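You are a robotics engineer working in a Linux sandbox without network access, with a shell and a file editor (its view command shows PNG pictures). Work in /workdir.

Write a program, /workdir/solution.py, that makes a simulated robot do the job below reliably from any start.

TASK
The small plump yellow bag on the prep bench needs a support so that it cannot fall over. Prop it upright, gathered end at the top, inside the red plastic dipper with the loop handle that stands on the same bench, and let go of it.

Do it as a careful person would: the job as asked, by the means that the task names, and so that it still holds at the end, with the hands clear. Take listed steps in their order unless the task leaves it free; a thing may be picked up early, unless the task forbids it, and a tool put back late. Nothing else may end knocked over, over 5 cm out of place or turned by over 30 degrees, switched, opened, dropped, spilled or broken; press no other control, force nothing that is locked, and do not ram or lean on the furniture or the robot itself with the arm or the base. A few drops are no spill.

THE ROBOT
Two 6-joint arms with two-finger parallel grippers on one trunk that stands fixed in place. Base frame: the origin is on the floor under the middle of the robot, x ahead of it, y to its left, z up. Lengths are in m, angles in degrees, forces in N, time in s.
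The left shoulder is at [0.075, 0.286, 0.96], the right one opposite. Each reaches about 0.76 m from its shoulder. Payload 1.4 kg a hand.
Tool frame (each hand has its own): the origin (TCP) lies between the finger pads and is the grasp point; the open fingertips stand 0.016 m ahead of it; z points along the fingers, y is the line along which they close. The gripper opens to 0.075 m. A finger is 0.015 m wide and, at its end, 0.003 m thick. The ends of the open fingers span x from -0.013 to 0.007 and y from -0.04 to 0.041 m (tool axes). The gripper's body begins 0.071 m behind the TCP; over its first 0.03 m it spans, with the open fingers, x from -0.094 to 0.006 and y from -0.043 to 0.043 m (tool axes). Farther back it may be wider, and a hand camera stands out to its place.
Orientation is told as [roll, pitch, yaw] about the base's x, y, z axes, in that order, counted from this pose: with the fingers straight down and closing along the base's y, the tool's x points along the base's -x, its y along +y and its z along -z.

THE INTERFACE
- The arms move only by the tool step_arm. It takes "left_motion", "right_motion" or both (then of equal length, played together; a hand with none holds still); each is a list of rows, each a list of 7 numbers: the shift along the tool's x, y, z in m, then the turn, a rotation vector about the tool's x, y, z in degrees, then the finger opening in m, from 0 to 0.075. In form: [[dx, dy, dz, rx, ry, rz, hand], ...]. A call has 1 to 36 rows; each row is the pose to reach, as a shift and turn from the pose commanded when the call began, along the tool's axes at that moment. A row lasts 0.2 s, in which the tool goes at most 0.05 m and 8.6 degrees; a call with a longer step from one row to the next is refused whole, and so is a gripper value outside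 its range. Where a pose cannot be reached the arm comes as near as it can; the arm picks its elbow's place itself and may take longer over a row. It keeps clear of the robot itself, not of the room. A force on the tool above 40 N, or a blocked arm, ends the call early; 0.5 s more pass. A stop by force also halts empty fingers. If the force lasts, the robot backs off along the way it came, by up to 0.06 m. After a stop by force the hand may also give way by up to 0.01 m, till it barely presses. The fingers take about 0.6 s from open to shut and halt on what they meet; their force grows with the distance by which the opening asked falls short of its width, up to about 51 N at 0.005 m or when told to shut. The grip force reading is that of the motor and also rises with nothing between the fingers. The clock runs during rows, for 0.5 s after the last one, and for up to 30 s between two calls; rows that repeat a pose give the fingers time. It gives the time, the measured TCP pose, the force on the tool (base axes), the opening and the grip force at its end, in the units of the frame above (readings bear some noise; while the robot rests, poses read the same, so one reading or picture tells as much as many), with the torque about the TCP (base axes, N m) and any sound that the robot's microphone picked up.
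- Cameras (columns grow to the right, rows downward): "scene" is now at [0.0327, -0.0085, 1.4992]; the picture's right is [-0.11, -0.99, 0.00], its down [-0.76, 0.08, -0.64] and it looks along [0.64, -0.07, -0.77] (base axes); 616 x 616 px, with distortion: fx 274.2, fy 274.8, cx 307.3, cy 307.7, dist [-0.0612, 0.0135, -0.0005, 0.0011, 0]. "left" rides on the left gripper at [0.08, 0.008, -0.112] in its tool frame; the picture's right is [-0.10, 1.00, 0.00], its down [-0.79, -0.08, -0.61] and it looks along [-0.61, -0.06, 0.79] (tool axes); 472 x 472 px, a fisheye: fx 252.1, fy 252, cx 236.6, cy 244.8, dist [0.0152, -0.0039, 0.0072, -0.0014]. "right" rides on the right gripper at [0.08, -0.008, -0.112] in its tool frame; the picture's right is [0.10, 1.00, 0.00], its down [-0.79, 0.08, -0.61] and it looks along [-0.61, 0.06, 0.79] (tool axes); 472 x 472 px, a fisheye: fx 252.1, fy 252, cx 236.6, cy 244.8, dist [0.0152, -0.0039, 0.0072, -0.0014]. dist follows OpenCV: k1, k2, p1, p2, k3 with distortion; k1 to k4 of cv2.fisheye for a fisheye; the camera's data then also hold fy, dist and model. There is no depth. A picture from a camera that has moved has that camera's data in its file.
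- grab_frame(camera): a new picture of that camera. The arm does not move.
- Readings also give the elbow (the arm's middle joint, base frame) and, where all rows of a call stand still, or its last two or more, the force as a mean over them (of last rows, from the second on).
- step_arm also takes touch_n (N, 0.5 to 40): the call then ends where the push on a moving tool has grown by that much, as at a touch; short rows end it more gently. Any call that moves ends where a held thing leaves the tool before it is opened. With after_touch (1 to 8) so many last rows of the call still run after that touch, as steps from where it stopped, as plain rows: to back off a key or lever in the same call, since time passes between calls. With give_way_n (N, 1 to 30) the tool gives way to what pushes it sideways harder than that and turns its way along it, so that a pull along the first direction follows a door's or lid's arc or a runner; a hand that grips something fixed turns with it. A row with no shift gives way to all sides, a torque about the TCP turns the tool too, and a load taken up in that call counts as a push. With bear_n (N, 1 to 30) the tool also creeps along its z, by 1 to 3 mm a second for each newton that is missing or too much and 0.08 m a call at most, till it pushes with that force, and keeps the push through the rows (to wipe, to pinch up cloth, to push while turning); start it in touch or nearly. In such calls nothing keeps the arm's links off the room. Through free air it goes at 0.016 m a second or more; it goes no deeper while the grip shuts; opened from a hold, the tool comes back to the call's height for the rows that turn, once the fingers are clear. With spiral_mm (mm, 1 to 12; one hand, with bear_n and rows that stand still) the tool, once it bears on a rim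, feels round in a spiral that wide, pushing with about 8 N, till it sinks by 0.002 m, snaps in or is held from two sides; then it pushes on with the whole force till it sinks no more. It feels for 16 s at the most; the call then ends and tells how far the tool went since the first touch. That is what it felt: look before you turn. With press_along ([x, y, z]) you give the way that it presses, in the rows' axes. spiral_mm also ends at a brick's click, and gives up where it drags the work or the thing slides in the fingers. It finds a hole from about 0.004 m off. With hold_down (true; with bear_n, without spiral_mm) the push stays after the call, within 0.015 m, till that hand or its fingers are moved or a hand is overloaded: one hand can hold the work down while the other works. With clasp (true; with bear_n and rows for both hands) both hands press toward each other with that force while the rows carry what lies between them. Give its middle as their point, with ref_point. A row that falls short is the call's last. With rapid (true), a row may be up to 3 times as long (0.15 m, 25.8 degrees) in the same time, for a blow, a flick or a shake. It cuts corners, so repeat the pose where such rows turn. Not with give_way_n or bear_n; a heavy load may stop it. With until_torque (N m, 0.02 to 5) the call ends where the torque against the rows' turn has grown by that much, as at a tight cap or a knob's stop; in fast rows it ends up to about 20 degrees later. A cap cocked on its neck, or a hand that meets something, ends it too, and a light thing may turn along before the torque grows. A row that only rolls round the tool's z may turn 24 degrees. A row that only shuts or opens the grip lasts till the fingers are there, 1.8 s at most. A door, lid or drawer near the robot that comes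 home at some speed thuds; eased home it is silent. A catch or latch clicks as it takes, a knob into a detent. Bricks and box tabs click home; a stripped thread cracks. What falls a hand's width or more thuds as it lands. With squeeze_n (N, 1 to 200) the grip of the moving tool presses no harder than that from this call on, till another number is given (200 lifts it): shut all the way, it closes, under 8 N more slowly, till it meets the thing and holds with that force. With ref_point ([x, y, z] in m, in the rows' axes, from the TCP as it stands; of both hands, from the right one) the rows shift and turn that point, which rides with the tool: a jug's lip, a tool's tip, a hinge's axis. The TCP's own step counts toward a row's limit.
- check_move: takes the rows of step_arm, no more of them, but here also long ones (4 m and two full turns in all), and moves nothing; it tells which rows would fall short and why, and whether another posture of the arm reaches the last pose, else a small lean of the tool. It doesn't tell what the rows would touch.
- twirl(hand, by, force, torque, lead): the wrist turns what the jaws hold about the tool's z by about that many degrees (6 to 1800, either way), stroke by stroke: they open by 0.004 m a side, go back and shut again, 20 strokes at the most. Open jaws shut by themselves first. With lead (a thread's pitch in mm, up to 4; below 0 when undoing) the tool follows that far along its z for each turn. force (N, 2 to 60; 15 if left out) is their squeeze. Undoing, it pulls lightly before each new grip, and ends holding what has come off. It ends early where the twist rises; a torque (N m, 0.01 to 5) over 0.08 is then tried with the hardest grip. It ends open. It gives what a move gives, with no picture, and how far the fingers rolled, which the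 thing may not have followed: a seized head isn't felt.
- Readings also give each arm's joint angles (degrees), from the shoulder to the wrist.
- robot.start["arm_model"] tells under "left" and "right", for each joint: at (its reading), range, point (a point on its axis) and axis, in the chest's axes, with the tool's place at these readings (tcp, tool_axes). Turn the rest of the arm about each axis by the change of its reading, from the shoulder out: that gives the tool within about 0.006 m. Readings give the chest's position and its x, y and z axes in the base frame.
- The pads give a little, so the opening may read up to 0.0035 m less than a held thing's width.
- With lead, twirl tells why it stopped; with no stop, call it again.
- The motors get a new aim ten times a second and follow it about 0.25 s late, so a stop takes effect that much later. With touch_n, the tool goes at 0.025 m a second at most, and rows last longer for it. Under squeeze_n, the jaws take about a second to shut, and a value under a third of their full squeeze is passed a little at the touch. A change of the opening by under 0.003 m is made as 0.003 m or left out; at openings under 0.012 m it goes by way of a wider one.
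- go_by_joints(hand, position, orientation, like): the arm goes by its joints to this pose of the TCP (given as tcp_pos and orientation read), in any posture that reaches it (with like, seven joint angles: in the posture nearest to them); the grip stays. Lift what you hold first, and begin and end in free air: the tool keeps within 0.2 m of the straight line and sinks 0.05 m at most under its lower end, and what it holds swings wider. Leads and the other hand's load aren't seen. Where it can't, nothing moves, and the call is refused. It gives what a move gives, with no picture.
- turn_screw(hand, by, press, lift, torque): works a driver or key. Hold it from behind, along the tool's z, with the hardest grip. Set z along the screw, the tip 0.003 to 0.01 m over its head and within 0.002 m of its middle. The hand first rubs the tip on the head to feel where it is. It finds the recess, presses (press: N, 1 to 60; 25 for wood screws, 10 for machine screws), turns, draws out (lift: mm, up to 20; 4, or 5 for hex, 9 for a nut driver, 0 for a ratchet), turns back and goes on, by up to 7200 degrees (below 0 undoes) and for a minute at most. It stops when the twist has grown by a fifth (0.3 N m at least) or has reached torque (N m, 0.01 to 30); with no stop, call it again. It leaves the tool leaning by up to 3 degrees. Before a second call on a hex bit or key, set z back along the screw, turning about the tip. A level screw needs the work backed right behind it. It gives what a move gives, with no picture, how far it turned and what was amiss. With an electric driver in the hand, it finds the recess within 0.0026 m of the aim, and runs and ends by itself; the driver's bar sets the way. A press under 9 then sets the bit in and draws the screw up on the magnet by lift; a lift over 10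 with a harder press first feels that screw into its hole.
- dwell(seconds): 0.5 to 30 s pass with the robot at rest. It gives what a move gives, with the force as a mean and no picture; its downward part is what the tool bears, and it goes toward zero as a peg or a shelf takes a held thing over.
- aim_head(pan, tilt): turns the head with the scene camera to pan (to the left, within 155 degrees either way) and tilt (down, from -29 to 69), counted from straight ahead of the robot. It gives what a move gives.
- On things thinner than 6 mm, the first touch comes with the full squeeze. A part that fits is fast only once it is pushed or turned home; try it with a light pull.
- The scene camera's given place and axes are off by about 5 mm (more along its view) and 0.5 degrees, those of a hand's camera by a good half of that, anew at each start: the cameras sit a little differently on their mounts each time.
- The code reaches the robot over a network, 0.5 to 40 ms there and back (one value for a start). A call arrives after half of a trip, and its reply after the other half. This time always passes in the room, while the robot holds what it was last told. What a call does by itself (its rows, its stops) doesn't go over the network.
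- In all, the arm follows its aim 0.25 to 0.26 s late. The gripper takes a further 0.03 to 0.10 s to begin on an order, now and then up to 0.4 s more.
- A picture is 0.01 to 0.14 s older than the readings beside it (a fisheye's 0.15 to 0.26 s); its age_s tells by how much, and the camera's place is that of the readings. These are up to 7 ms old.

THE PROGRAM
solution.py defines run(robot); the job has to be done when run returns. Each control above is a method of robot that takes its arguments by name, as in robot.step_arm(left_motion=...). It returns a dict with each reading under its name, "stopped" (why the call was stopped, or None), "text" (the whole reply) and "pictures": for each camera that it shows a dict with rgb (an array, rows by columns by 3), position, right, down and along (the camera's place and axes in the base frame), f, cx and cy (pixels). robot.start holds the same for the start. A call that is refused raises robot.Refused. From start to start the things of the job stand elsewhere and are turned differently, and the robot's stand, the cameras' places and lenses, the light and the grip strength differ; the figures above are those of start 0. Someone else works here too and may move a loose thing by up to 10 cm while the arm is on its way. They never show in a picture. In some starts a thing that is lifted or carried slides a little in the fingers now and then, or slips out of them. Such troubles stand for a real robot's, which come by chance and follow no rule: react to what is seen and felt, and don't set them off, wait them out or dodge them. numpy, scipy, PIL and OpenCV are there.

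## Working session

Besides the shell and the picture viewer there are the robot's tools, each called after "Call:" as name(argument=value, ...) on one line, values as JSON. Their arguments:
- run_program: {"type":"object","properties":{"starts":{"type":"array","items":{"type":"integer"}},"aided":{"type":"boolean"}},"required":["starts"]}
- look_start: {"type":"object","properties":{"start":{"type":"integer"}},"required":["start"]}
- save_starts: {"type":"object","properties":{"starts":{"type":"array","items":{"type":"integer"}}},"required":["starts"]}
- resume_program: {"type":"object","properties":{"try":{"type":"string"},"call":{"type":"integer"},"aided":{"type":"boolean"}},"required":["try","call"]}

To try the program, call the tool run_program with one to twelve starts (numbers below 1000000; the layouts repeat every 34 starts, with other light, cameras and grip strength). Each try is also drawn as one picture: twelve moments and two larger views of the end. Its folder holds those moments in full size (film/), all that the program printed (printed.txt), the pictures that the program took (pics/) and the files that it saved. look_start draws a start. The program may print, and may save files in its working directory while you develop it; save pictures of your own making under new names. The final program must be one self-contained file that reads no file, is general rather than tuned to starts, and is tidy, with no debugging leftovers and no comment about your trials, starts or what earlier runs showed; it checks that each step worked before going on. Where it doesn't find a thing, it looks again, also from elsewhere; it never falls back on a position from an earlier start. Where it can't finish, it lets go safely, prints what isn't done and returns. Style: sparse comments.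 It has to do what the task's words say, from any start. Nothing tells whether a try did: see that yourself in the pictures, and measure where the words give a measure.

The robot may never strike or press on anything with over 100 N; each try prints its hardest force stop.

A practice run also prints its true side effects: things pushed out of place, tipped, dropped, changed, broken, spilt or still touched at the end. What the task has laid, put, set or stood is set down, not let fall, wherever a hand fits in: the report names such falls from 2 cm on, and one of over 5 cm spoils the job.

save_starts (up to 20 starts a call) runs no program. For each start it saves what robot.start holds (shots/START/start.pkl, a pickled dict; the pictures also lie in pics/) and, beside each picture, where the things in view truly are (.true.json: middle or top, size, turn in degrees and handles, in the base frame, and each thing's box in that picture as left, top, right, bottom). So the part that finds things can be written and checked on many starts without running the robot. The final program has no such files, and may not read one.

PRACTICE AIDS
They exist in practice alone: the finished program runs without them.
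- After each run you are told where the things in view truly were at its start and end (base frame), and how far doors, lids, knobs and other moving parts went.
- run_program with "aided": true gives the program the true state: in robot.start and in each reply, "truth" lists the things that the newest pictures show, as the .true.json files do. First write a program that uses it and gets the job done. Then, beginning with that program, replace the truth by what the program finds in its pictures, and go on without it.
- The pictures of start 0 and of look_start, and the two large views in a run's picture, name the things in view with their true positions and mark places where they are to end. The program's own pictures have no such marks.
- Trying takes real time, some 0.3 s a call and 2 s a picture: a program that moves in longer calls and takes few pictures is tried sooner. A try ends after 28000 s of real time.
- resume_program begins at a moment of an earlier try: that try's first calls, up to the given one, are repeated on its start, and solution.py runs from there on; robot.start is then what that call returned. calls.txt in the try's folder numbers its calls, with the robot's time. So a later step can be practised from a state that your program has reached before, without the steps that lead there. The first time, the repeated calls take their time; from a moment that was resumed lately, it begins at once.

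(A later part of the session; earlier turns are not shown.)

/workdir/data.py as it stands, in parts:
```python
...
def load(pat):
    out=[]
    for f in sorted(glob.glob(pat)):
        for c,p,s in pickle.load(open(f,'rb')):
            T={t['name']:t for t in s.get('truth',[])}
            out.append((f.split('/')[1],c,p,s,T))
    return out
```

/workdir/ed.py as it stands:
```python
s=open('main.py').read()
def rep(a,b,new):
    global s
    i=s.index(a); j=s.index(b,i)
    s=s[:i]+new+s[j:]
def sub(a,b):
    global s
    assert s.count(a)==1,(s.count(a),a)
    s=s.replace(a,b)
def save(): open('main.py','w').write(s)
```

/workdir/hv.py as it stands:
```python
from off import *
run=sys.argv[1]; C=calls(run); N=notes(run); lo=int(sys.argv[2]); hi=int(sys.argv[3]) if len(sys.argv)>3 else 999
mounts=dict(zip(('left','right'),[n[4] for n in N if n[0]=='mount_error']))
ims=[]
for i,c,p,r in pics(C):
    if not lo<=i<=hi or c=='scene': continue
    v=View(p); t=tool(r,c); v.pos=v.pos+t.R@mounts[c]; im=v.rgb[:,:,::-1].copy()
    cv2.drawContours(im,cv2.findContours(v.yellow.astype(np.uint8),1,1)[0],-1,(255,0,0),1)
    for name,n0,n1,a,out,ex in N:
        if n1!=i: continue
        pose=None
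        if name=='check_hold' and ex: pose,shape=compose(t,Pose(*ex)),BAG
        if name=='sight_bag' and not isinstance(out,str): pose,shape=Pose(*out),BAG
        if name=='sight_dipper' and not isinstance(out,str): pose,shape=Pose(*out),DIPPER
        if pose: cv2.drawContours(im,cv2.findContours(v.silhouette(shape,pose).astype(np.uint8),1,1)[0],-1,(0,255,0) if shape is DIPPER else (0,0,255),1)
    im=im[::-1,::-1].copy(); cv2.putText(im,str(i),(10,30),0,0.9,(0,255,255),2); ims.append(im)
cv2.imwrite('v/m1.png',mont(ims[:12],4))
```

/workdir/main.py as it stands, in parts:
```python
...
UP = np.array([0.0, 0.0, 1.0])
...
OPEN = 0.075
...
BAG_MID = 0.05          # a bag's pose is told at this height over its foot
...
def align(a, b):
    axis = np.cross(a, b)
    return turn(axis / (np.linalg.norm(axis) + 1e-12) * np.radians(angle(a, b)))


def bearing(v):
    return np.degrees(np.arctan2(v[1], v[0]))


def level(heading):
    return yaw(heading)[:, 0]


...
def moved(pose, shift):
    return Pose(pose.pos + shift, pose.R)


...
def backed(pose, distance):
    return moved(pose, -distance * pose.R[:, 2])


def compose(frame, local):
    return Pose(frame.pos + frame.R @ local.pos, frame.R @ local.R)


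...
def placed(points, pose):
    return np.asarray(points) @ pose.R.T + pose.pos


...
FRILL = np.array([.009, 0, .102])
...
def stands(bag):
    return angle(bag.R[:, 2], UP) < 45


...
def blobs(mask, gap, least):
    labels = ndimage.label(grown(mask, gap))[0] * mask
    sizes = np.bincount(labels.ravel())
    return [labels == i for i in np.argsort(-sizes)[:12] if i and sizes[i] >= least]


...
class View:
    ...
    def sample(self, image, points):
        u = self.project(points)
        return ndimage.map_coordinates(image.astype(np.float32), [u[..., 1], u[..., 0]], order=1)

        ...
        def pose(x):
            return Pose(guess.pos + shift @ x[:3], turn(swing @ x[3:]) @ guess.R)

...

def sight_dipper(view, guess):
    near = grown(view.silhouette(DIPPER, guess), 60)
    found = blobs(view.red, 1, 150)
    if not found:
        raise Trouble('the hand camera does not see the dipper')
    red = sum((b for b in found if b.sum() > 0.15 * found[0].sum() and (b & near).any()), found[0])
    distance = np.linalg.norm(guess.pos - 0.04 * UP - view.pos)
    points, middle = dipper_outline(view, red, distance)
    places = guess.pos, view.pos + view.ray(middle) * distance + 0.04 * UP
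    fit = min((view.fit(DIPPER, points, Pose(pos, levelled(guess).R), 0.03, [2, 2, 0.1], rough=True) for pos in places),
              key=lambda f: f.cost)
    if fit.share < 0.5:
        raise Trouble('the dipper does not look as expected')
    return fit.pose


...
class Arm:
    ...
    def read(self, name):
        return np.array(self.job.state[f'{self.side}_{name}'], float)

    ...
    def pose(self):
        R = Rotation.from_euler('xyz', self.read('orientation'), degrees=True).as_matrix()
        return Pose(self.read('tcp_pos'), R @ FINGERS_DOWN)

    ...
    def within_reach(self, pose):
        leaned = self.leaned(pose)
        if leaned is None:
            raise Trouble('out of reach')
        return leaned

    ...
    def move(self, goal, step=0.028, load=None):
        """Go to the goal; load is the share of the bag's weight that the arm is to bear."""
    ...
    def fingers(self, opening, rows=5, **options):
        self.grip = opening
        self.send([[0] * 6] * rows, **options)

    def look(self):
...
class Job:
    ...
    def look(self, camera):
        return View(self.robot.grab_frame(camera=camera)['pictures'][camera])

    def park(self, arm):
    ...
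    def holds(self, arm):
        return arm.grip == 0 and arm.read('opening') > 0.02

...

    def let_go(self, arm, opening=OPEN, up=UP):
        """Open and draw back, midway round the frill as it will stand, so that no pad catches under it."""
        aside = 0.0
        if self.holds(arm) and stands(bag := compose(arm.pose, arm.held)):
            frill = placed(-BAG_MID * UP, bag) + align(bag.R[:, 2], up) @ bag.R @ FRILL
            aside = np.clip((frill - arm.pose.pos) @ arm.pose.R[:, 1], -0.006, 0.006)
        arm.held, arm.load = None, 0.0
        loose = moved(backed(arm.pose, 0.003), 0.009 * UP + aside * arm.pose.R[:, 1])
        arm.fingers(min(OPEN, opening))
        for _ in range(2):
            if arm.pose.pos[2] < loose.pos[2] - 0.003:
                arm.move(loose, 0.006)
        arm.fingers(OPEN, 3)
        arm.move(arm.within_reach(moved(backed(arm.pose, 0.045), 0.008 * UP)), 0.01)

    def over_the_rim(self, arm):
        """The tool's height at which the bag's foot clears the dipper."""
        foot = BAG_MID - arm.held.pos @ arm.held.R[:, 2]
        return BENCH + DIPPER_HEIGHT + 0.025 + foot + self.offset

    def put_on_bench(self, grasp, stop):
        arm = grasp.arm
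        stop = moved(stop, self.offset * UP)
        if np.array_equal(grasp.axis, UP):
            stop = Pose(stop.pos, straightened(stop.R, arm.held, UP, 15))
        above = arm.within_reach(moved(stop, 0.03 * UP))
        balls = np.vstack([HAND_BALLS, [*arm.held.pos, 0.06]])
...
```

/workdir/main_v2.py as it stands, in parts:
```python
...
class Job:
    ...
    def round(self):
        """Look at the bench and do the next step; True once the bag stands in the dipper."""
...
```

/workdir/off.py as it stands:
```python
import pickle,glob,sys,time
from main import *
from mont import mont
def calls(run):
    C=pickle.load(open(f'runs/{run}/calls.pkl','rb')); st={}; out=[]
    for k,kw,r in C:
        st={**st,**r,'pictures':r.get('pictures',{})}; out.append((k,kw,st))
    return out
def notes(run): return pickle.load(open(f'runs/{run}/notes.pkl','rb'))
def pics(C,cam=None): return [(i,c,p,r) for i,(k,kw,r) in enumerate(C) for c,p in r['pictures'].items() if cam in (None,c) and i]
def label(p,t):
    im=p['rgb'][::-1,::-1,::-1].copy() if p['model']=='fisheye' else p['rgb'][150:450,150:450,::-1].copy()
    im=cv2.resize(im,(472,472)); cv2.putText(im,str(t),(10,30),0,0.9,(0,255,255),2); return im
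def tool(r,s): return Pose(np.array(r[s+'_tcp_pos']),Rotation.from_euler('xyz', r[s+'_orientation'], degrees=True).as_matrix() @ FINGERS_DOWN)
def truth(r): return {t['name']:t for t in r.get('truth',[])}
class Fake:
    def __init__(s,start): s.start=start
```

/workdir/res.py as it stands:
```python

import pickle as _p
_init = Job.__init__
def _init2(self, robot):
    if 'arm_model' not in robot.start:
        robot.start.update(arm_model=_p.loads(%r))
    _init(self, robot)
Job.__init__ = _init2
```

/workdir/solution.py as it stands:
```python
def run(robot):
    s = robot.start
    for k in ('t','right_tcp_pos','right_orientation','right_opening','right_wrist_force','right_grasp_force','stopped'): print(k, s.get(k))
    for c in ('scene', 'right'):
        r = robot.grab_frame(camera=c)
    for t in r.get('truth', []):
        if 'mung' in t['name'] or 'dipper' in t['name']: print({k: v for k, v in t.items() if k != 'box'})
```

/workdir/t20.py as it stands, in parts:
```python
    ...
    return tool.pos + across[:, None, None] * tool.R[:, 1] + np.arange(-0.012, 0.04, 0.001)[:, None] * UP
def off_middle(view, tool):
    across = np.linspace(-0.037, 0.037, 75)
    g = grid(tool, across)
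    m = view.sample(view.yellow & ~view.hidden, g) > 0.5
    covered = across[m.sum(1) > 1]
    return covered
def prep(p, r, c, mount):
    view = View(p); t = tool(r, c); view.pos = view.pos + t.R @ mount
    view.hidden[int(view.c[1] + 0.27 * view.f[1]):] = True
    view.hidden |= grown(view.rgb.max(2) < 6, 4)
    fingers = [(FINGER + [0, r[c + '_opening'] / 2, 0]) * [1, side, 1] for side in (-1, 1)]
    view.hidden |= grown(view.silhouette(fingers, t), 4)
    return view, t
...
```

View /workdir/v/m1.png

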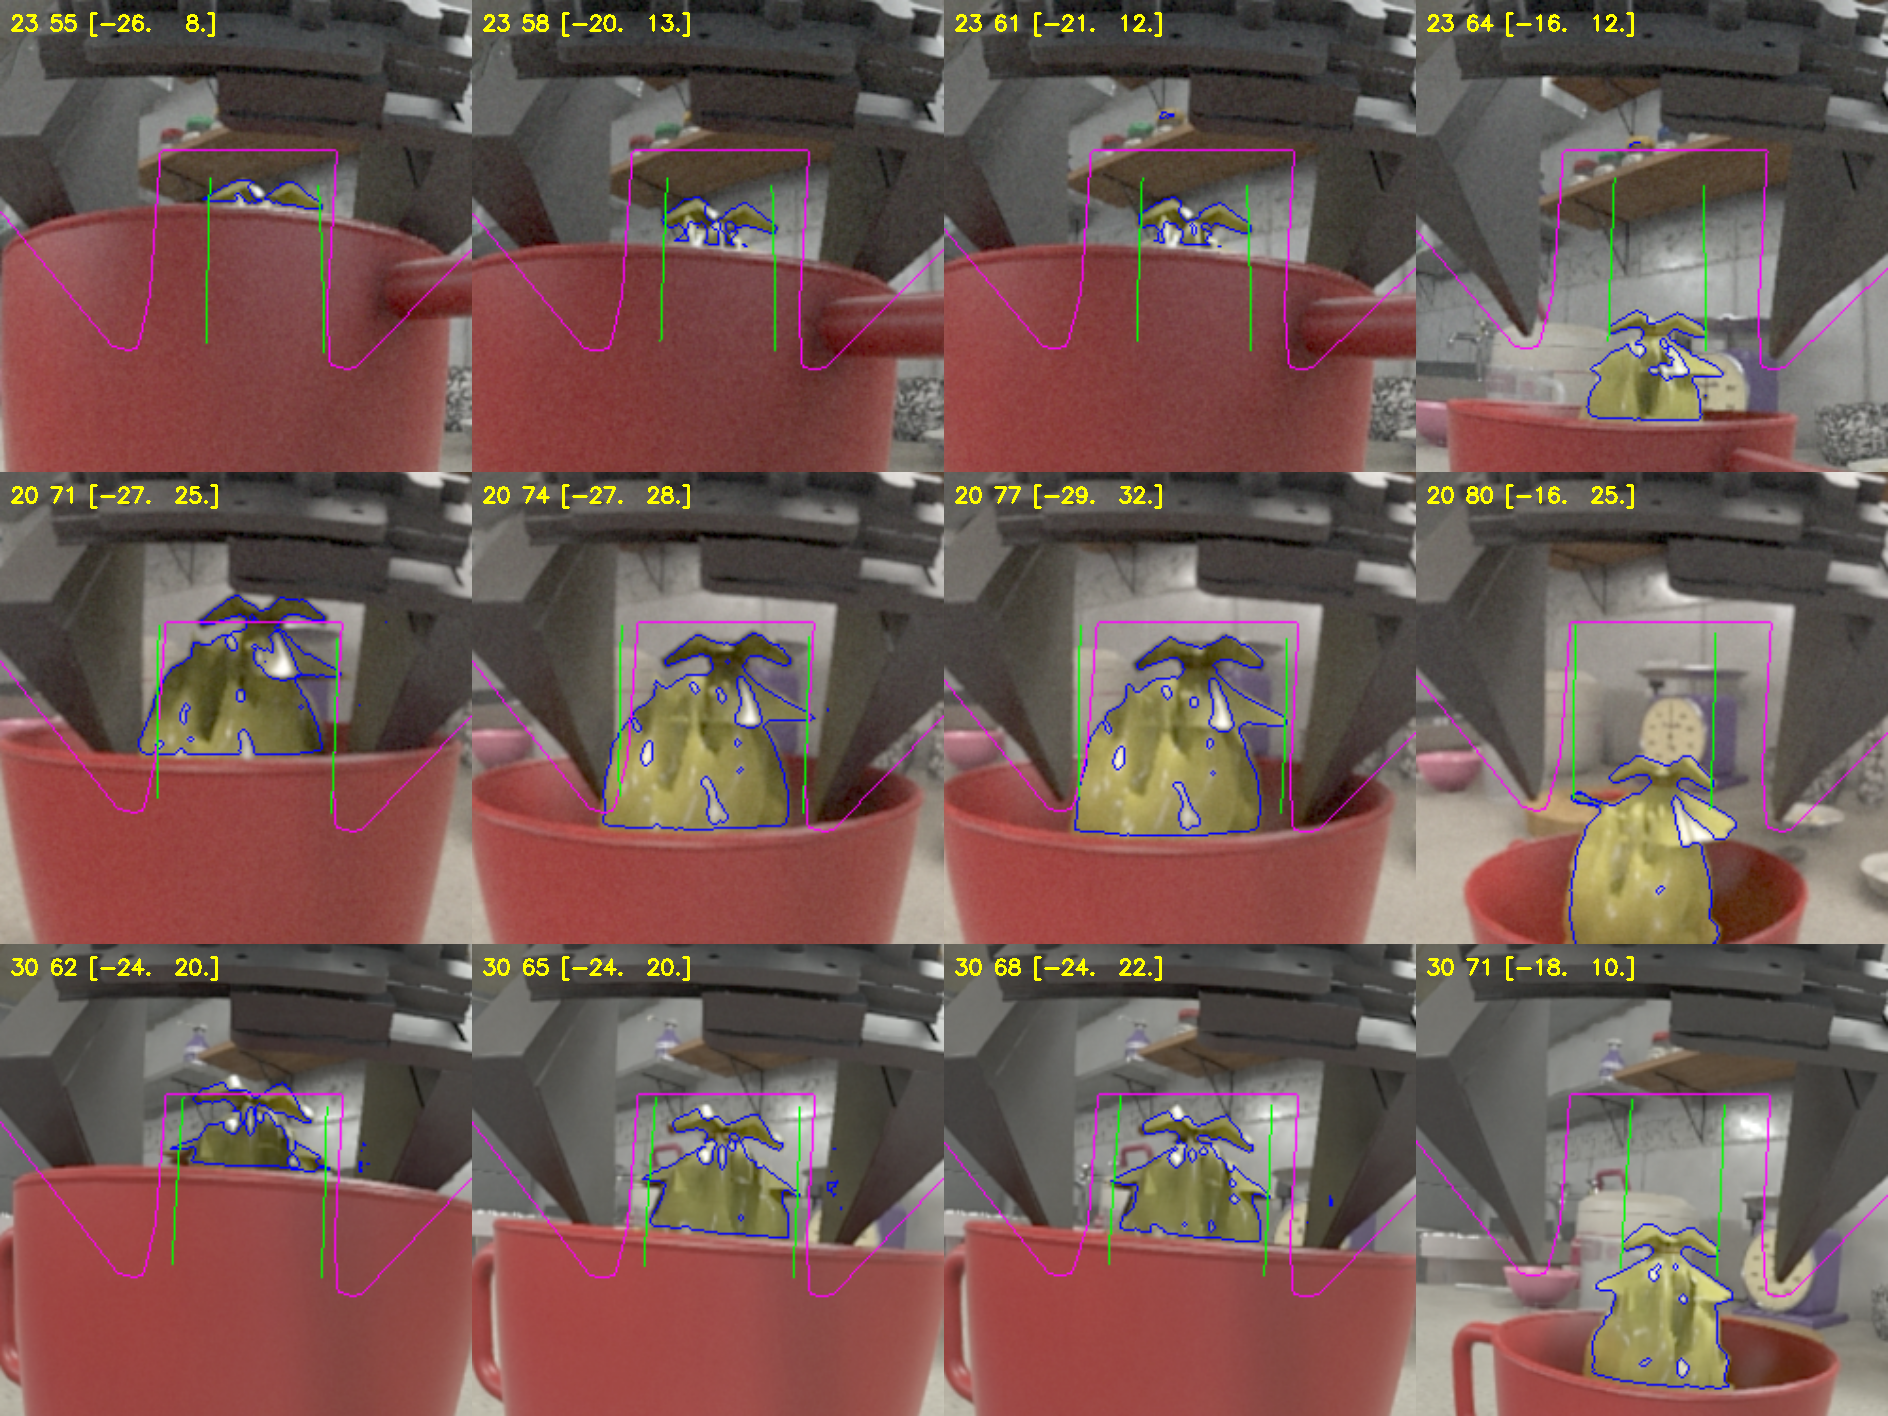

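```bash
cd /workdir && python3 - <<'E'
from ed import *
import ed
ed.sub('''def sight_dipper(view, guess):''', '''def off_middle(view, tool):
    """How far the bag's top stands from the middle between the open fingers, along their closing line."""
    found = blobs(view.yellow & ~view.hidden, 5, 150)
    if not found:
        return 0.0
    across = np.linspace(-OPEN / 2, OPEN / 2, 76)
    plane = tool.pos + across[:, None, None] * tool.R[:, 1] + np.arange(-0.012, 0.04, 0.001)[:, None] * UP
    covered = across[(view.sample(found[0], plane) > 0.5).sum(1) > 1]
    return covered[[0, -1]].mean() if len(covered) > 15 else 0.0


def sight_dipper(view, guess):''')
ed.rep('    def let_go(', '    def over_the_rim', '''    def let_go(self, arm, opening=OPEN, up=UP):
        """Open and draw back, midway round the frill as it will stand, so that no pad catches under it."""
        aside = 0.0
        upright = self.holds(arm) and stands(bag := compose(arm.pose, arm.held))
        if upright:
            frill = placed(-BAG_MID * UP, bag) + align(bag.R[:, 2], up) @ bag.R @ FRILL
            aside = np.clip((frill - arm.pose.pos) @ arm.pose.R[:, 1], -0.006, 0.006)
        arm.held, arm.load = None, 0.0
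        loose = moved(backed(arm.pose, 0.003), 0.009 * UP + aside * arm.pose.R[:, 1])
        arm.fingers(min(OPEN, opening))
        for _ in range(2):
            if arm.pose.pos[2] < loose.pos[2] - 0.003:
                arm.move(loose, 0.006)
        arm.fingers(OPEN, 3)
        if upright:
            self.centre_fingers(arm)
        arm.move(arm.within_reach(moved(backed(arm.pose, 0.045), 0.008 * UP)), 0.01)

    def centre_fingers(self, arm):
        for _ in range(3):
            aside = off_middle(arm.look(), arm.pose)
            if abs(aside) < 0.003:
                break
            arm.move(moved(arm.pose, np.clip(aside, -0.008, 0.008) * arm.pose.R[:, 1]), 0.006)

''')
ed.save()
E
cat > mk44.py <<'E'
import pickle
m = pickle.load(open('runs/042_start23/calls.pkl','rb'))[0][2]['arm_model']
src = open('main.py').read() + '\n' + open('res.py').read() % pickle.dumps(m) + '''
_om = off_middle
def off_middle(v, t):
    o = _om(v, t); print('off', round(o * 1000, 1), t.pos.round(4)); return o
def run(robot):
    job = Job(robot); arm = job.arms[1]; arm.mount = np.array([-2.4, -0.9, -3.0]) / 1000
    job.centre_fingers(arm)
    g = arm.within_reach(moved(backed(arm.pose, 0.045), 0.008 * UP))
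    arm.move(g, 0.01); print('err', ((arm.pose.pos - g.pos) * 1000).round())
    print([t for t in robot.grab_frame(camera='right')['truth'] if 'mung' in t['name']])
    job.park(arm)
'''
open('solution.py','w').write(src)
E
python3 mk44.py
```

```text
(no output)
```

Call:
resume_program(try="040_start23", call=44, aided=true)

```text
start 23: the program ran to its end; ended at 69 s after 10 calls; force stops 0; side effects: none; picture: runs/048_start23/film.png
truly, at the start (base frame, m): mung bean packet middle [0.516, -0.188, 0.857], turned 27.0 degrees; dipper top [0.602, 0.119, 0.804], turned -110.0 degrees; water dipper middle [0.594, 0.096, 0.845], turned -110.0 degrees
truly, at the end (base frame, m): mung bean packet middle [0.618, 0.11, 0.861], turned 25.0 degrees; dipper top [0.603, 0.118, 0.804], turned -109.0 degrees
truly, parts that move: spoon drawer slides from 0 (shut) to 315 (open) mm: 0 at the start, 0 to 0 on the way, 0 at the end; chopstick drawer slides from 0 (shut) to 315 (open) mm: 0 at the start, 0 to 0 on the way, 0 at the end
off -9.5 [0.6095 0.1151 0.901 ]
off -9.0 [0.6113 0.1115 0.9008]
off -6.0 [0.6138 0.1081 0.9027]
err [ 6. -5.  6.]
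[{'name': 'mung bean packet', 'centre': [0.618, 0.11, 0.861], 'size': [0.07, 0.06, 0.115], 'yaw': 25.0, 'tilt': 0, 'foot_top_z': [0.804, 0.919]}]
```

```bash
cd /workdir && cat > watch2.py <<'E'


_om = off_middle
def off_middle(v, t):
    o = _om(v, t); print('  off', round(o * 1000, 1), 'lat', round(1000 * t.pos @ level(bearing(_H[0])), 1), end=';'); return o
_H = [None]
_cf = Job.centre_fingers
def _cf2(self, arm):
    _H[0] = arm.pose.R[:, 1]
    _cf(self, arm)
    print(' end lat', round(1000 * arm.pose.pos @ level(bearing(_H[0])), 1))
Job.centre_fingers = _cf2
_lg = Job.let_go
def _lg2(self, arm, *a):
    _lg(self, arm, *a)
    r = self.robot.grab_frame(camera=arm.side)
    print('  after: lat', _H[0] is not None and round(1000 * arm.pose.pos @ level(bearing(_H[0])), 1), [(t['centre'], t['tilt']) for t in r.get('truth', []) if 'mung' in t['name']])
Job.let_go = _lg2
E
cat main.py watch2.py dbg.py > solution.py
```

```text
(no output)
```

Call:
run_program(starts=[23,57,91,125,20,30,64,26,28,24,22,31], aided=true)

```text
start 23: the program ran to its end; ended at 75 s after 57 calls; force stops 0; side effects: none; picture: runs/049_start23/film.png
truly, at the start (base frame, m): mung bean packet middle [0.516, -0.188, 0.857], turned 27.0 degrees; dipper top [0.602, 0.119, 0.804], turned -110.0 degrees; water dipper middle [0.594, 0.096, 0.845], turned -110.0 degrees
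truly, at the end (base frame, m): mung bean packet middle [0.612, 0.127, 0.861], turned 55.0 degrees; dipper top [0.602, 0.119, 0.804], turned -110.0 degrees
truly, parts that move: spoon drawer slides from 0 (shut) to 315 (open) mm: 0 at the start, 0 to 0 on the way, 0 at the end; chopstick drawer slides from 0 (shut) to 315 (open) mm: 0 at the start, 0 to 0 on the way, 0 at the end
10 plan stands [ 0.51 -0.19] right h 14 l 60 0.081 askew 15 None
  off 2.0 lat -269.4; end lat -269.4
  after: lat -270.8 [([0.612, 0.127, 0.861], 0)]
inspect 2.3

start 57: the program ran to its end; ended at 80 s after 61 calls; force stops 0; side effects: none; picture: runs/049_start57/film.png
truly, at the start (base frame, m): mung bean packet middle [0.516, -0.188, 0.857], turned 27.0 degrees; water dipper middle [0.594, 0.096, 0.845], turned -110.0 degrees
truly, at the end (base frame, m): mung bean packet middle [0.607, 0.125, 0.861], turned 47.0 degrees; dipper top [0.602, 0.119, 0.804], turned -110.0 degrees
truly, parts that move: spoon drawer slides from 0 (shut) to 315 (open) mm: 0 at the start, 0 to 0 on the way, 0 at the end; chopstick drawer slides from 0 (shut) to 315 (open) mm: 0 at the start, 0 to 0 on the way, 0 at the end
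11 plan stands [ 0.52 -0.19] right h 14 l 60 0.081 askew 15 None
  off 3.0 lat -264.6;  off 3.0 lat -263.1;  off 0.0 lat -260.3; end lat -260.3
  after: lat -262.4 [([0.607, 0.125, 0.861], 0)]
inspect 1.9

start 91: the program ran to its end; ended at 78 s after 59 calls; force stops 0; side effects: none; picture: runs/049_start91/film.png
truly, at the start (base frame, m): mung bean packet middle [0.516, -0.188, 0.857], turned 27.0 degrees; dipper top [0.602, 0.119, 0.804], turned -110.0 degrees; water dipper middle [0.594, 0.096, 0.845], turned -110.0 degrees
truly, at the end (base frame, m): mung bean packet middle [0.614, 0.13, 0.861], turned 50.0 degrees; dipper top [0.602, 0.119, 0.804], turned -110.0 degrees
truly, parts that move: spoon drawer slides from 0 (shut) to 315 (open) mm: 0 at the start, 0 to 0 on the way, 0 at the end; chopstick drawer slides from 0 (shut) to 315 (open) mm: 0 at the start, 0 to 0 on the way, 0 at the end
11 plan stands [ 0.52 -0.19] right h 14 l 60 0.081 askew 14 None
  off 3.0 lat -260.3;  off 2.0 lat -258.9; end lat -258.9
  after: lat -260.7 [([0.614, 0.13, 0.861], 0)]
inspect 2.4

start 125: the program ran to its end; ended at 147 s after 118 calls; force stops 0; side effects: none; picture: runs/049_start125/film.png
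truly, at the start (base frame, m): mung bean packet middle [0.516, -0.188, 0.857], turned 27.0 degrees; water dipper middle [0.594, 0.096, 0.845], turned -110.0 degrees
truly, at the end (base frame, m): mung bean packet middle [0.613, 0.11, 0.861], turned 2.0 degrees; dipper top [0.602, 0.119, 0.804], turned -110.0 degrees
truly, parts that move: spoon drawer slides from 0 (shut) to 315 (open) mm: 0 at the start, 0 to 0 on the way, 0 at the end; utensil drawer slides from 0 (shut) to 315 (open) mm: 0 at the start, 0 to 0 on the way, 0 at the end; chopstick drawer slides from 0 (shut) to 315 (open) mm: 0 at the start, 0 to 0 on the way, 0 at the end
11 plan stands [ 0.53 -0.18] right h 15 l 50 0.066 askew 14 [ 0.55 -0.08  0.87]
  off -4.5 lat 174.3;  off -3.5 lat 170.2;  off 0.5 lat 165.7; end lat 165.7
  after: lat 162.7 [([0.546, -0.08, 0.857], 0)]
60 plan stands [ 0.57 -0.07] left h -26 l 45 0.076 askew 16 None
  off -7.0 lat 277.6;  off -3.0 lat 272.2; end lat 272.2
  after: lat 270.4 [([0.613, 0.11, 0.861], 0)]
inspect 5.0

start 20: the program ran to its end; ended at 77 s after 60 calls; force stops 0; side effects: none; picture: runs/049_start20/film.png
truly, at the start (base frame, m): mung bean packet middle [0.604, -0.237, 0.857], turned -37.0 degrees; water dipper middle [0.55, 0.083, 0.845], turned 81.0 degrees
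truly, at the end (base frame, m): mung bean packet middle [0.563, 0.067, 0.861], turned 18.0 degrees; dipper top [0.546, 0.06, 0.804], turned 81.0 degrees
truly, parts that move: spoon drawer slides from 0 (shut) to 315 (open) mm: 0 at the start, 0 to 0 on the way, 0 at the end; utensil drawer slides from 0 (shut) to 315 (open) mm: 0 at the start, 0 to 0 on the way, 0 at the end
11 plan stands [ 0.61 -0.24] right h -14 l 45 0.076 askew 12 None
  off 0.0 lat -288.8; end lat -288.8
  after: lat -291.1 [([0.563, 0.067, 0.861], 0)]
inspect 3.0

start 30: the program ran to its end; ended at 74 s after 61 calls; force stops 0; side effects: none; picture: runs/049_start30/film.png
truly, at the start (base frame, m): mung bean packet middle [0.6, -0.075, 0.857], turned 64.0 degrees; water dipper middle [0.517, 0.165, 0.845], turned 112.0 degrees
truly, at the end (base frame, m): mung bean packet middle [0.534, 0.15, 0.861], turned 57.0 degrees; dipper top [0.526, 0.143, 0.804], turned 112.0 degrees; water dipper middle [0.517, 0.165, 0.845], turned 112.0 degrees
truly, parts that move: spoon drawer slides from 0 (shut) to 315 (open) mm: 0 at the start, 0 to 0 on the way, 0 at the end
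11 plan stands [ 0.6  -0.07] right h 48 l 55 0.079 askew 15 None
  off -9.0 lat -226.5;  off -7.0 lat -232.1;  off 1.5 lat -240.3; end lat -240.3
  after: lat -241.7 [([0.534, 0.15, 0.861], 0)]
inspect 1.7

start 64: the program ran to its end; ended at 74 s after 61 calls; force stops 0; side effects: none; picture: runs/049_start64/film.png
truly, at the start (base frame, m): mung bean packet middle [0.6, -0.075, 0.857], turned 64.0 degrees; dipper top [0.526, 0.143, 0.804], turned 112.0 degrees; water dipper middle [0.517, 0.165, 0.845], turned 112.0 degrees
truly, at the end (base frame, m): mung bean packet middle [0.539, 0.148, 0.861], turned 59.0 degrees; dipper top [0.526, 0.143, 0.804], turned 112.0 degrees; water dipper middle [0.517, 0.165, 0.845], turned 112.0 degrees
truly, parts that move: spoon drawer slides from 0 (shut) to 315 (open) mm: 0 at the start, 0 to 0 on the way, 0 at the end
11 plan stands [ 0.6  -0.08] right h 42 l 50 0.077 askew 16 None
  off -10.0 lat -233.3;  off -8.5 lat -239.4;  off -0.5 lat -248.6; end lat -248.6
  after: lat -249.8 [([0.539, 0.148, 0.861], 0)]
inspect 1.0

start 26: the program ran to its end; ended at 83 s after 62 calls; force stops 0; side effects: none; picture: runs/049_start26/film.png
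truly, at the start (base frame, m): mung bean packet middle [0.697, -0.239, 0.857], turned 109.0 degrees; water dipper middle [0.55, 0.077, 0.845], turned -45.0 degrees
truly, at the end (base frame, m): mung bean packet middle [0.537, 0.095, 0.861], turned -170.0 degrees; dipper top [0.533, 0.094, 0.804], turned -45.0 degrees
truly, parts that move: spoon drawer slides from 0 (shut) to 315 (open) mm: 0 at the start, 0 to 0 on the way, 0 at the end; utensil drawer slides from 0 (shut) to 315 (open) mm: 0 at the start, 0 to 0 on the way, 0 at the end
11 plan stands [ 0.71 -0.25] right h -40 l 60 0.081 askew 23 None
  off 3.0 lat -272.7;  off 1.5 lat -270.0; end lat -270.0
  after: lat -271.4 [([0.537, 0.095, 0.861], 0)]
inspect 4.2

start 28: the program ran to its end; ended at 93 s after 68 calls; force stops 0; side effects: none; picture: runs/049_start28/film.png
truly, at the start (base frame, m): mung bean packet middle [0.642, -0.207, 0.857], turned 103.0 degrees; water dipper middle [0.586, 0.069, 0.845], turned -29.0 degrees
truly, at the end (base frame, m): mung bean packet middle [0.558, 0.086, 0.861], turned -161.0 degrees; dipper top [0.565, 0.081, 0.804], turned -29.0 degrees
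truly, parts that move: spoon drawer slides from 0 (shut) to 315 (open) mm: 0 at the start, 0 to 0 on the way, 0 at the end; utensil drawer slides from 0 (shut) to 315 (open) mm: 0 at the start, 0 to 0 on the way, 0 at the end
11 plan stands [ 0.65 -0.22] right h -47 l 50 0.077 askew 28 None
  off 6.0 lat -285.4;  off 3.5 lat -280.6;  off 1.0 lat -277.3; end lat -277.3
  after: lat -276.8 [([0.558, 0.086, 0.861], 0)]
inspect 3.9

start 24: the program ran to its end; ended at 81 s after 63 calls; force stops 0; side effects: none; picture: runs/049_start24/film.png
truly, at the start (base frame, m): mung bean packet middle [0.653, -0.24, 0.857], turned -61.0 degrees; dipper top [0.587, 0.134, 0.804], turned -59.0 degrees; water dipper middle [0.599, 0.113, 0.845], turned -59.0 degrees
truly, at the end (base frame, m): mung bean packet middle [0.596, 0.138, 0.861], turned 16.0 degrees; dipper top [0.588, 0.133, 0.804], turned -59.0 degrees; water dipper middle [0.6, 0.113, 0.845], turned -59.0 degrees
truly, parts that move: utensil drawer slides from 0 (shut) to 315 (open) mm: 0 at the start, 0 to 0 on the way, 0 at the end; spoon drawer slides from 0 (shut) to 315 (open) mm: 0 at the start, 0 to 0 on the way, 0 at the end
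11 plan stands [ 0.66 -0.24] right h -35 l 60 0.081 askew 13 None
  off -6.5 lat -298.9;  off -1.0 lat -304.7; end lat -304.7
  after: lat -307.2 [([0.596, 0.138, 0.861], 0)]
inspect 9.7

start 22: the program ran to its end; ended at 79 s after 70 calls; force stops 0; side effects: none; picture: runs/049_start22/film.png
truly, at the start (base frame, m): mung bean packet middle [0.622, -0.033, 0.857], turned -94.0 degrees; dipper top [0.543, 0.157, 0.804], turned -177.0 degrees; water dipper middle [0.519, 0.155, 0.845], turned -177.0 degrees
truly, at the end (base frame, m): mung bean packet middle [0.548, 0.162, 0.861], turned -111.0 degrees; dipper top [0.543, 0.157, 0.804], turned -177.0 degrees; water dipper middle [0.519, 0.155, 0.845], turned -177.0 degrees
truly, parts that move: spoon drawer slides from 0 (shut) to 315 (open) mm: 0 at the start, 0 to 0 on the way, 0 at the end
11 plan stands [ 0.63 -0.04] right h 60 l 60 0.081 askew 15 None
  off 4.5 lat -250.8;  off 3.5 lat -248.2;  off 1.0 lat -242.6; end lat -242.6
  after: lat -244.1 [([0.548, 0.162, 0.861], 0)]
inspect 6.9

start 31: the program ran to its end; ended at 87 s after 62 calls; force stops 0; side effects: none; picture: runs/049_start31/film.png
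truly, at the start (base frame, m): mung bean packet middle [0.6, -0.098, 0.857], turned -151.0 degrees; water dipper middle [0.582, 0.134, 0.845], turned -135.0 degrees
truly, at the end (base frame, m): mung bean packet middle [0.606, 0.151, 0.861], turned -165.0 degrees; dipper top [0.599, 0.151, 0.804], turned -135.0 degrees; water dipper middle [0.582, 0.134, 0.845], turned -135.0 degrees
truly, parts that move: spoon drawer slides from 0 (shut) to 315 (open) mm: 0 at the start, 0 to 0 on the way, 0 at the end
11 plan stands [ 0.6  -0.09] left h -1 l 60 0.081 askew 30 None
  off 0.5 lat 295.1; end lat 295.1
  after: lat 294.5 [([0.606, 0.151, 0.861], 0)]
inspect 3.8
```

```bash
cd /workdir && cat > watch3.py <<'E'


SQUEEZE = 32
_pl = Arm.play
def _pl2(self, rows, **o):
    s = _pl(self, rows, **o)
    if self.grip == 0: print('t', self.job.state['t'], 'op', self.read('opening'), 'grip', self.read('grasp_force'), self.read('tcp_pos'), s)
    return s
Arm.play = _pl2
E
cat main.py watch3.py dbg.py > solution.py
```

```text
(no output)
```

Call:
run_program(starts=[85], aided=true)

```text
start 85: the program ran to its end; ended at 84 s after 63 calls; force stops 0; side effects: none; picture: runs/050_start85/film.png
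truly, at the start (base frame, m): mung bean packet middle [0.63, -0.089, 0.857], turned 97.0 degrees; water dipper middle [0.637, 0.139, 0.845], turned -23.0 degrees
truly, at the end (base frame, m): mung bean packet middle [0.621, 0.145, 0.861], turned 135.0 degrees; dipper top [0.615, 0.148, 0.804], turned -23.0 degrees
truly, parts that move: spoon drawer slides from 0 (shut) to 315 (open) mm: 0 at the start, 0 to 0 on the way, 0 at the end
11 plan stands [ 0.64 -0.09] left h -49 l 60 0.081 askew 29 None
t 38.2 op 0.0585 grip 28.0 [ 0.6325 -0.0929  0.886 ] None
t 40.0 op 0.0585 grip 28.1 [ 0.6324 -0.0933  0.9201] None
t 42.3 op 0.0585 grip 28.8 [ 0.6084 -0.0763  0.9896] None
t 47.1 op 0.0585 grip 28.3 [0.6069 0.1538 1.001 ] None
t 48.6 op 0.0585 grip 28.6 [0.6247 0.1478 0.9999] None
t 51.1 op 0.0585 grip 27.9 [0.6239 0.1436 0.9366] None
t 53.0 op 0.0585 grip 28.3 [0.6246 0.1443 0.9008] None
t 54.3 op 0.0585 grip 28.9 [0.6236 0.1453 0.8967] None
t 55.4 op 0.0585 grip 28.9 [0.6232 0.1471 0.8919] None
t 56.5 op 0.0585 grip 28.0 [0.6229 0.1456 0.8877] None
t 57.6 op 0.0585 grip 28.1 [0.6256 0.1441 0.888 ] None
t 58.8 op 0.0585 grip 28.5 [0.6258 0.1454 0.8878] None
t 59.9 op 0.0585 grip 28.5 [0.6259 0.1459 0.8876] None
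t 61.0 op 0.0585 grip 27.9 [0.6253 0.1443 0.8874] None
inspect 5.6
```

```bash
cd /workdir && ls runs | grep _start85; cat runs/023_start85/printed.txt; python3 - <<'E'
import pickle
for run in ('023_start85',):
    C=pickle.load(open(f'runs/{run}/calls.pkl','rb'))
    for i,(k,kw,r) in enumerate(C):
        if k=='step_arm' and i>20 and i<45:
            s='left' if 'left_motion' in kw else 'right'
            print(i,r['t'],s,len(kw[s+'_motion']),kw.get('squeeze_n'),r[s+'_tcp_pos'],r[s+'_opening'],r[s+'_grasp_force'],r['stopped'], r['text'][-200:].replace('\n',' | ') if r['stopped'] else '')
E
grep -l "" runs/*/printed.txt | xargs grep -i -h -o "TROUBLE.*" | sort | uniq -c | sort -rn | head -20; grep -n "SQUEEZE =" main_v*.py
```

```text
023_start85
039_start85
050_start85
10 plan stands [ 0.64 -0.09] left h -49 l 60 0.081 askew 28 None
34 round TROUBLE the left arm was stopped: stopped in row 4 (left hand): the held thing left the tool; the commanded pose is now the measured one
inspect 4.6
22 33.4 left 6 None [0.6304, -0.0933, 0.8857] 0.0749 0.1 None 
24 36.8 left 8 18 [0.632, -0.0931, 0.8843] 0.0589 13.9 None 
26 38.6 left 6 None [0.6312, -0.0929, 0.9119] 0.0589 14.0 None 
28 41.1 left 9 None [0.6065, -0.075, 0.9956] 0.0589 14.6 None 
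31 45.9 left 20 None [0.609, 0.1521, 0.9993] 0.0589 14.2 None 
33 48.5 left 4 None [0.6324, 0.1457, 1.0174] 0.0285 0.0 stopped in row 4 (left hand): the held thing left the tool; the commanded pose is now the measured one xes: [[1.0, 0.0, 0.0], [0.0, 1.0, 0.0], [0.0, 0.0, 1.0]] | head pan, tilt: [-0.1, 50.0] | heard: thud | stopped in row 4 (left hand): the held thing left the tool; the commanded pose is now the measured one
34 50.3 left 6 None [0.6324, 0.146, 1.0175] 0.0008 0.1 None 
35 52.4 left 5 None [0.6324, 0.1462, 1.0177] 0.0749 0.1 None 
36 53.7 left 4 None [0.6294, 0.1459, 1.0226] 0.0749 0.0 None 
37 54.9 left 3 None [0.6307, 0.1481, 1.0283] 0.0749 0.1 None 
38 56.0 left 3 None [0.6307, 0.1481, 1.0283] 0.0749 0.0 None 
39 58.0 left 7 None [0.5916, 0.1566, 1.0582] 0.0749 0.0 None 
40 61.7 left 16 None [0.3286, 0.4305, 1.041] 0.0749 0.1 None 
42 65.4 left 14 None [0.528, 0.1711, 0.9616] 0.0749 0.1 None 
44 67.3 left 5 None [0.4772, 0.1866, 1.008] 0.0749 0.1 None 
     33 TROUBLE no hand can take the bag where it is
     30 TROUBLE out of reach
      8 TROUBLE the hand camera does not see the bag
      6 TROUBLE the bag has been moved
      5 TROUBLE the bag does not look as expected
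      3 TROUBLE test
      3 TROUBLE 't'
      2 TROUBLE the right arm was stopped: stopped in row 4 (right hand): the held thing left the tool; the commanded pose is now the measured one
      1 TROUBLE the left arm was stopped: stopped in row 4 (left hand): the held thing left the tool; the commanded pose is now the measured one
      1 TROUBLE the bag is not seen in the fingers
main_v1.py:13:SQUEEZE = 18
main_v2.py:14:SQUEEZE = 18
main_v3.py:18:SQUEEZE = 18
```

```bash
cd /workdir && grep -l "left the tool" runs/*/printed.txt; python3 - <<'E'
import pickle,glob,numpy as np
rows=[]
for f in sorted(glob.glob('runs/*/calls.pkl')):
    try: C=pickle.load(open(f,'rb'))
    except Exception as e: continue
    g=[];sq=set()
    for k,kw,r in C:
        if k=='step_arm':
            if kw.get('squeeze_n'): sq.add(kw['squeeze_n'])
            for s in('left','right'):
                if s+'_motion' in kw and kw[s+'_motion'][-1][6]==0 and r[s+'_opening']>0.03: g.append(r[s+'_grasp_force'])
    if g: rows.append((f.split('/')[1],sq,round(np.median(g),1)))
print(len(rows)); print([r for r in rows if r[1]!={18}]); print(sorted((r[2],r[0]) for r in rows if r[1]=={18})[:25]); print(np.percentile([r[2] for r in rows if r[1]=={18}],[0,10,50,90,100]))
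E
```

```text
runs/020_start15/printed.txt
runs/023_start85/printed.txt
121
[('004_start0', {8}, np.float64(10.4)), ('004_start12', {8}, np.float64(7.3)), ('050_start85', {32}, np.float64(28.3))]
[(np.float64(13.0), '023_start80'), (np.float64(13.6), '049_start30'), (np.float64(13.8), '042_start30'), (np.float64(14.1), '023_start85'), (np.float64(14.2), '008_start35'), (np.float64(14.3), '011_start6'), (np.float64(14.3), '049_start31'), (np.float64(14.4), '007_start18'), (np.float64(14.4), '008_start42'), (np.float64(14.4), '009_start36'), (np.float64(14.4), '010_start3758'), (np.float64(14.4), '011_start18'), (np.float64(14.4), '011_start8'), (np.float64(14.4), '038_start103'), (np.float64(14.4), '049_start26'), (np.float64(14.5), '011_start3'), (np.float64(14.5), '020_start15'), (np.float64(14.6), '007_start17'), (np.float64(14.6), '007_start8'), (np.float64(14.6), '010_start3436'), (np.float64(14.6), '038_start108'), (np.float64(14.6), '038_start110'), (np.float64(14.7), '007_start7'), (np.float64(14.7), '008_start38'), (np.float64(14.7), '018_start6')]
[13.   14.4  15.2  16.13 17.  ]
```

```bash
cd /workdir && cat > watch3.py <<'E'


import os
SQUEEZE = (18, 30, 200)[os.urandom(1)[0] % 3]
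print('SQUEEZE', SQUEEZE)
_pl = Arm.play
_G = []
def _pl2(self, rows, **o):
    s = _pl(self, rows, **o)
    if self.grip == 0 and (s or not _G): _G.append(1); print('t', self.job.state['t'], 'op', self.read('opening'), 'grip', self.read('grasp_force'), self.read('tcp_pos'), s)
    return s
Arm.play = _pl2
E
cat main.py watch3.py dbg.py > solution.py
```

```text
(no output)
```

Call:
run_program(starts=[85,85,85,85,85,85,85,85,85], aided=true)

```text
start 85: the program ran to its end; ended at 87 s after 62 calls; force stops 0; side effects: none; picture: runs/051_start85/film.png
truly, at the start (base frame, m): mung bean packet middle [0.63, -0.089, 0.857], turned 97.0 degrees; water dipper middle [0.637, 0.139, 0.845], turned -23.0 degrees
truly, at the end (base frame, m): mung bean packet middle [0.622, 0.147, 0.861], turned 132.0 degrees; dipper top [0.614, 0.149, 0.804], turned -24.0 degrees
truly, parts that move: spoon drawer slides from 0 (shut) to 315 (open) mm: 0 at the start, 0 to 0 on the way, 0 at the end
SQUEEZE 18
11 plan stands [ 0.64 -0.09] left h -49 l 60 0.081 askew 29 None
t 39.0 op 0.0585 grip 15.1 [ 0.6302 -0.0915  0.8795] None
inspect 4.5
```

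```bash
cd /workdir && cat > mk85.py <<'E'
import pickle, sys
C=pickle.load(open('runs/023_start85/calls.pkl','rb'))
rows=C[33][1]['left_motion']
src=f'''
ROWS={rows!r}
def show(robot, r):
    t=[(t['centre'],t['yaw'],t['tilt']) for t in robot.grab_frame(camera='left')['truth'] if 'mung' in t['name']]
    print(r['t'], r['left_tcp_pos'], r['left_opening'], r['left_grasp_force'], r['stopped'], t)
def run(robot):
    sq={sys.argv[1]}
    if sq: show(robot, robot.step_arm(left_motion=[[0]*7]*4, squeeze_n=sq))
    r=robot.step_arm(left_motion=ROWS); show(robot, r)
    for i in range(3):
        if r['stopped']: break
        r=robot.step_arm(left_motion=[[0]*7]*6); show(robot, r)
'''
open('solution.py','w').write(src)
print(rows)
E
python3 mk85.py 0; sed -n 28,35p runs/023_start85/calls.txt; python3 show.py 023_start85 20 34 | cut -c1-170; python3 hv.py 023_start85 21 33
```

```text
[[0.0015107380317461634, -0.003959172863549546, 0.014414604010964387, -0.2128986847162357, -0.35686284125451406, 1.0674983508289377, 0.0], [0.0007916894284640205, -0.00435991712346247, 0.023570207421486893, -0.7671575046155936, -0.9929154168703737, 1.5547695743342145, 0.0], [0.0007916894284640205, -0.00435991712346247, 0.023570207421486893, -0.7671575046155936, -0.9929154168703737, 1.5547695743342145, 0.0], [0.0007916894284640205, -0.00435991712346247, 0.023570207421486893, -0.7671575046155936, -0.9929154168703737, 1.5547695743342145, 0.0]]
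28 41.1 s step_arm
29 41.2 s grab_frame
30 41.3 s grab_frame
31 45.9 s step_arm
32 46.0 s grab_frame
33 48.5 s step_arm
34 50.3 s step_arm
35 52.4 s step_arm
20 t32 move l [620 -80 896] h-49 l60 err [-0.  2.  0.] 0d Fz 0.2 op 0.0749 
21 sight_bag [629 -94 855] yaw 100 tilt 2.5>39 | None
22 t33 move l [630 -93 886] h-49 l60 err [-0. -1. -0.] 0d Fz -0.3 op 0.0749 
23 sight_bag [631 -95 853] yaw 97 tilt 2.8>40 | None
25 check_hold  (array([25., -2., 15.]), '[630 -95 855] yaw 96 tilt 2.4>33') | None
26 t39 move l [632 -93 914] h-49 l60 err [-1.  0. -2.] 0d Fz -2.8 op 0.0589 
27 check_hold  (array([25., -2., 15.]), '[629 -95 883] yaw 96 tilt 2.5>28') | None
28 t41 move l [606 -76 999] h-49 l60 err [ 0.  1. -3.] 1d Fz -3.8 op 0.0589 
29 check_hold  (array([25., -2., 15.]), '[604 -77 966] yaw 96 tilt 2.9>20') | None
30 find_dipper None | None
31 t46 move l [607 153 999] h-13 l59 err [ 2. -1.  1.] 0d Fz -1.9 op 0.0589 
32 sight_dipper [618 146 892] yaw -25 tilt 1.2>79 | None
32 check_hold  (array([25., -2., 15.]), '[608 149 970] yaw 131 tilt 2.9>53') | None
34 t50 move l [625 147 992] h-13 l60 err [ 7. -1. 26.] 4d Fz -0.2 op 0.0008 EXC the left arm was stopped: stopped in row 4 (left hand): the held thing left the tool; the 
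34 round EXC the left arm was stopped: stopped in row 4 (left hand): the held thing left the tool; the commanded pose is now the measured one 
```

Call:
resume_program(try="023_start85", call=32, aided=true)

```text
start 85: the program ran to its end; ended at 53 s after 8 calls; force stops 0; side effects: mung bean packet is still touched; picture: runs/052_start85/film.png
truly, at the start (base frame, m): mung bean packet middle [0.63, -0.089, 0.857], turned 97.0 degrees; water dipper middle [0.637, 0.139, 0.845], turned -23.0 degrees
truly, at the end (base frame, m): mung bean packet middle [0.618, 0.148, 0.972], turned 136.0 degrees; dipper top [0.615, 0.148, 0.804], turned -23.0 degrees; water dipper middle [0.637, 0.139, 0.845], turned -23.0 degrees; soup spoon middle [0.839, 0.11, 0.806], turned 10.0 degrees; sauce dish middle [0.86, 0.0, 0.813], turned -90.0 degrees; spoon drawer middle [0.703, 0.02, 0.689], slid to 0.0 (shut 0.0, open 0.315); chilli middle [0.85, 0.353, 0.834], turned -90.0 degrees; chilli middle [0.877, 0.353, 0.834], turned -75.0 degrees; round chopping block middle [0.89, 0.35, 0.815], turned -90.0 degrees; chilli middle [0.905, 0.352, 0.834], turned -60.0 degrees; garlic clove middle [0.979, 0.146, 0.818], turned -120.0 degrees; garlic dish middle [0.99, 0.14, 0.814], turned -90.0 degrees
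truly, parts that move: spoon drawer slides from 0 (shut) to 315 (open) mm: 0 at the start, 0 to 0 on the way, 0 at the end
47.3 [0.6238, 0.148, 0.9963] 0.0573 16.3 None [([0.618, 0.148, 0.972], 136.0, 5)]
49.0 [0.6237, 0.1479, 0.9963] 0.0573 15.7 None [([0.618, 0.148, 0.972], 136.0, 5)]
50.8 [0.6237, 0.1479, 0.9963] 0.0573 15.9 None [([0.618, 0.148, 0.972], 136.0, 5)]
52.6 [0.6237, 0.1479, 0.9963] 0.0573 16.0 None [([0.618, 0.148, 0.972], 136.0, 5)]
```

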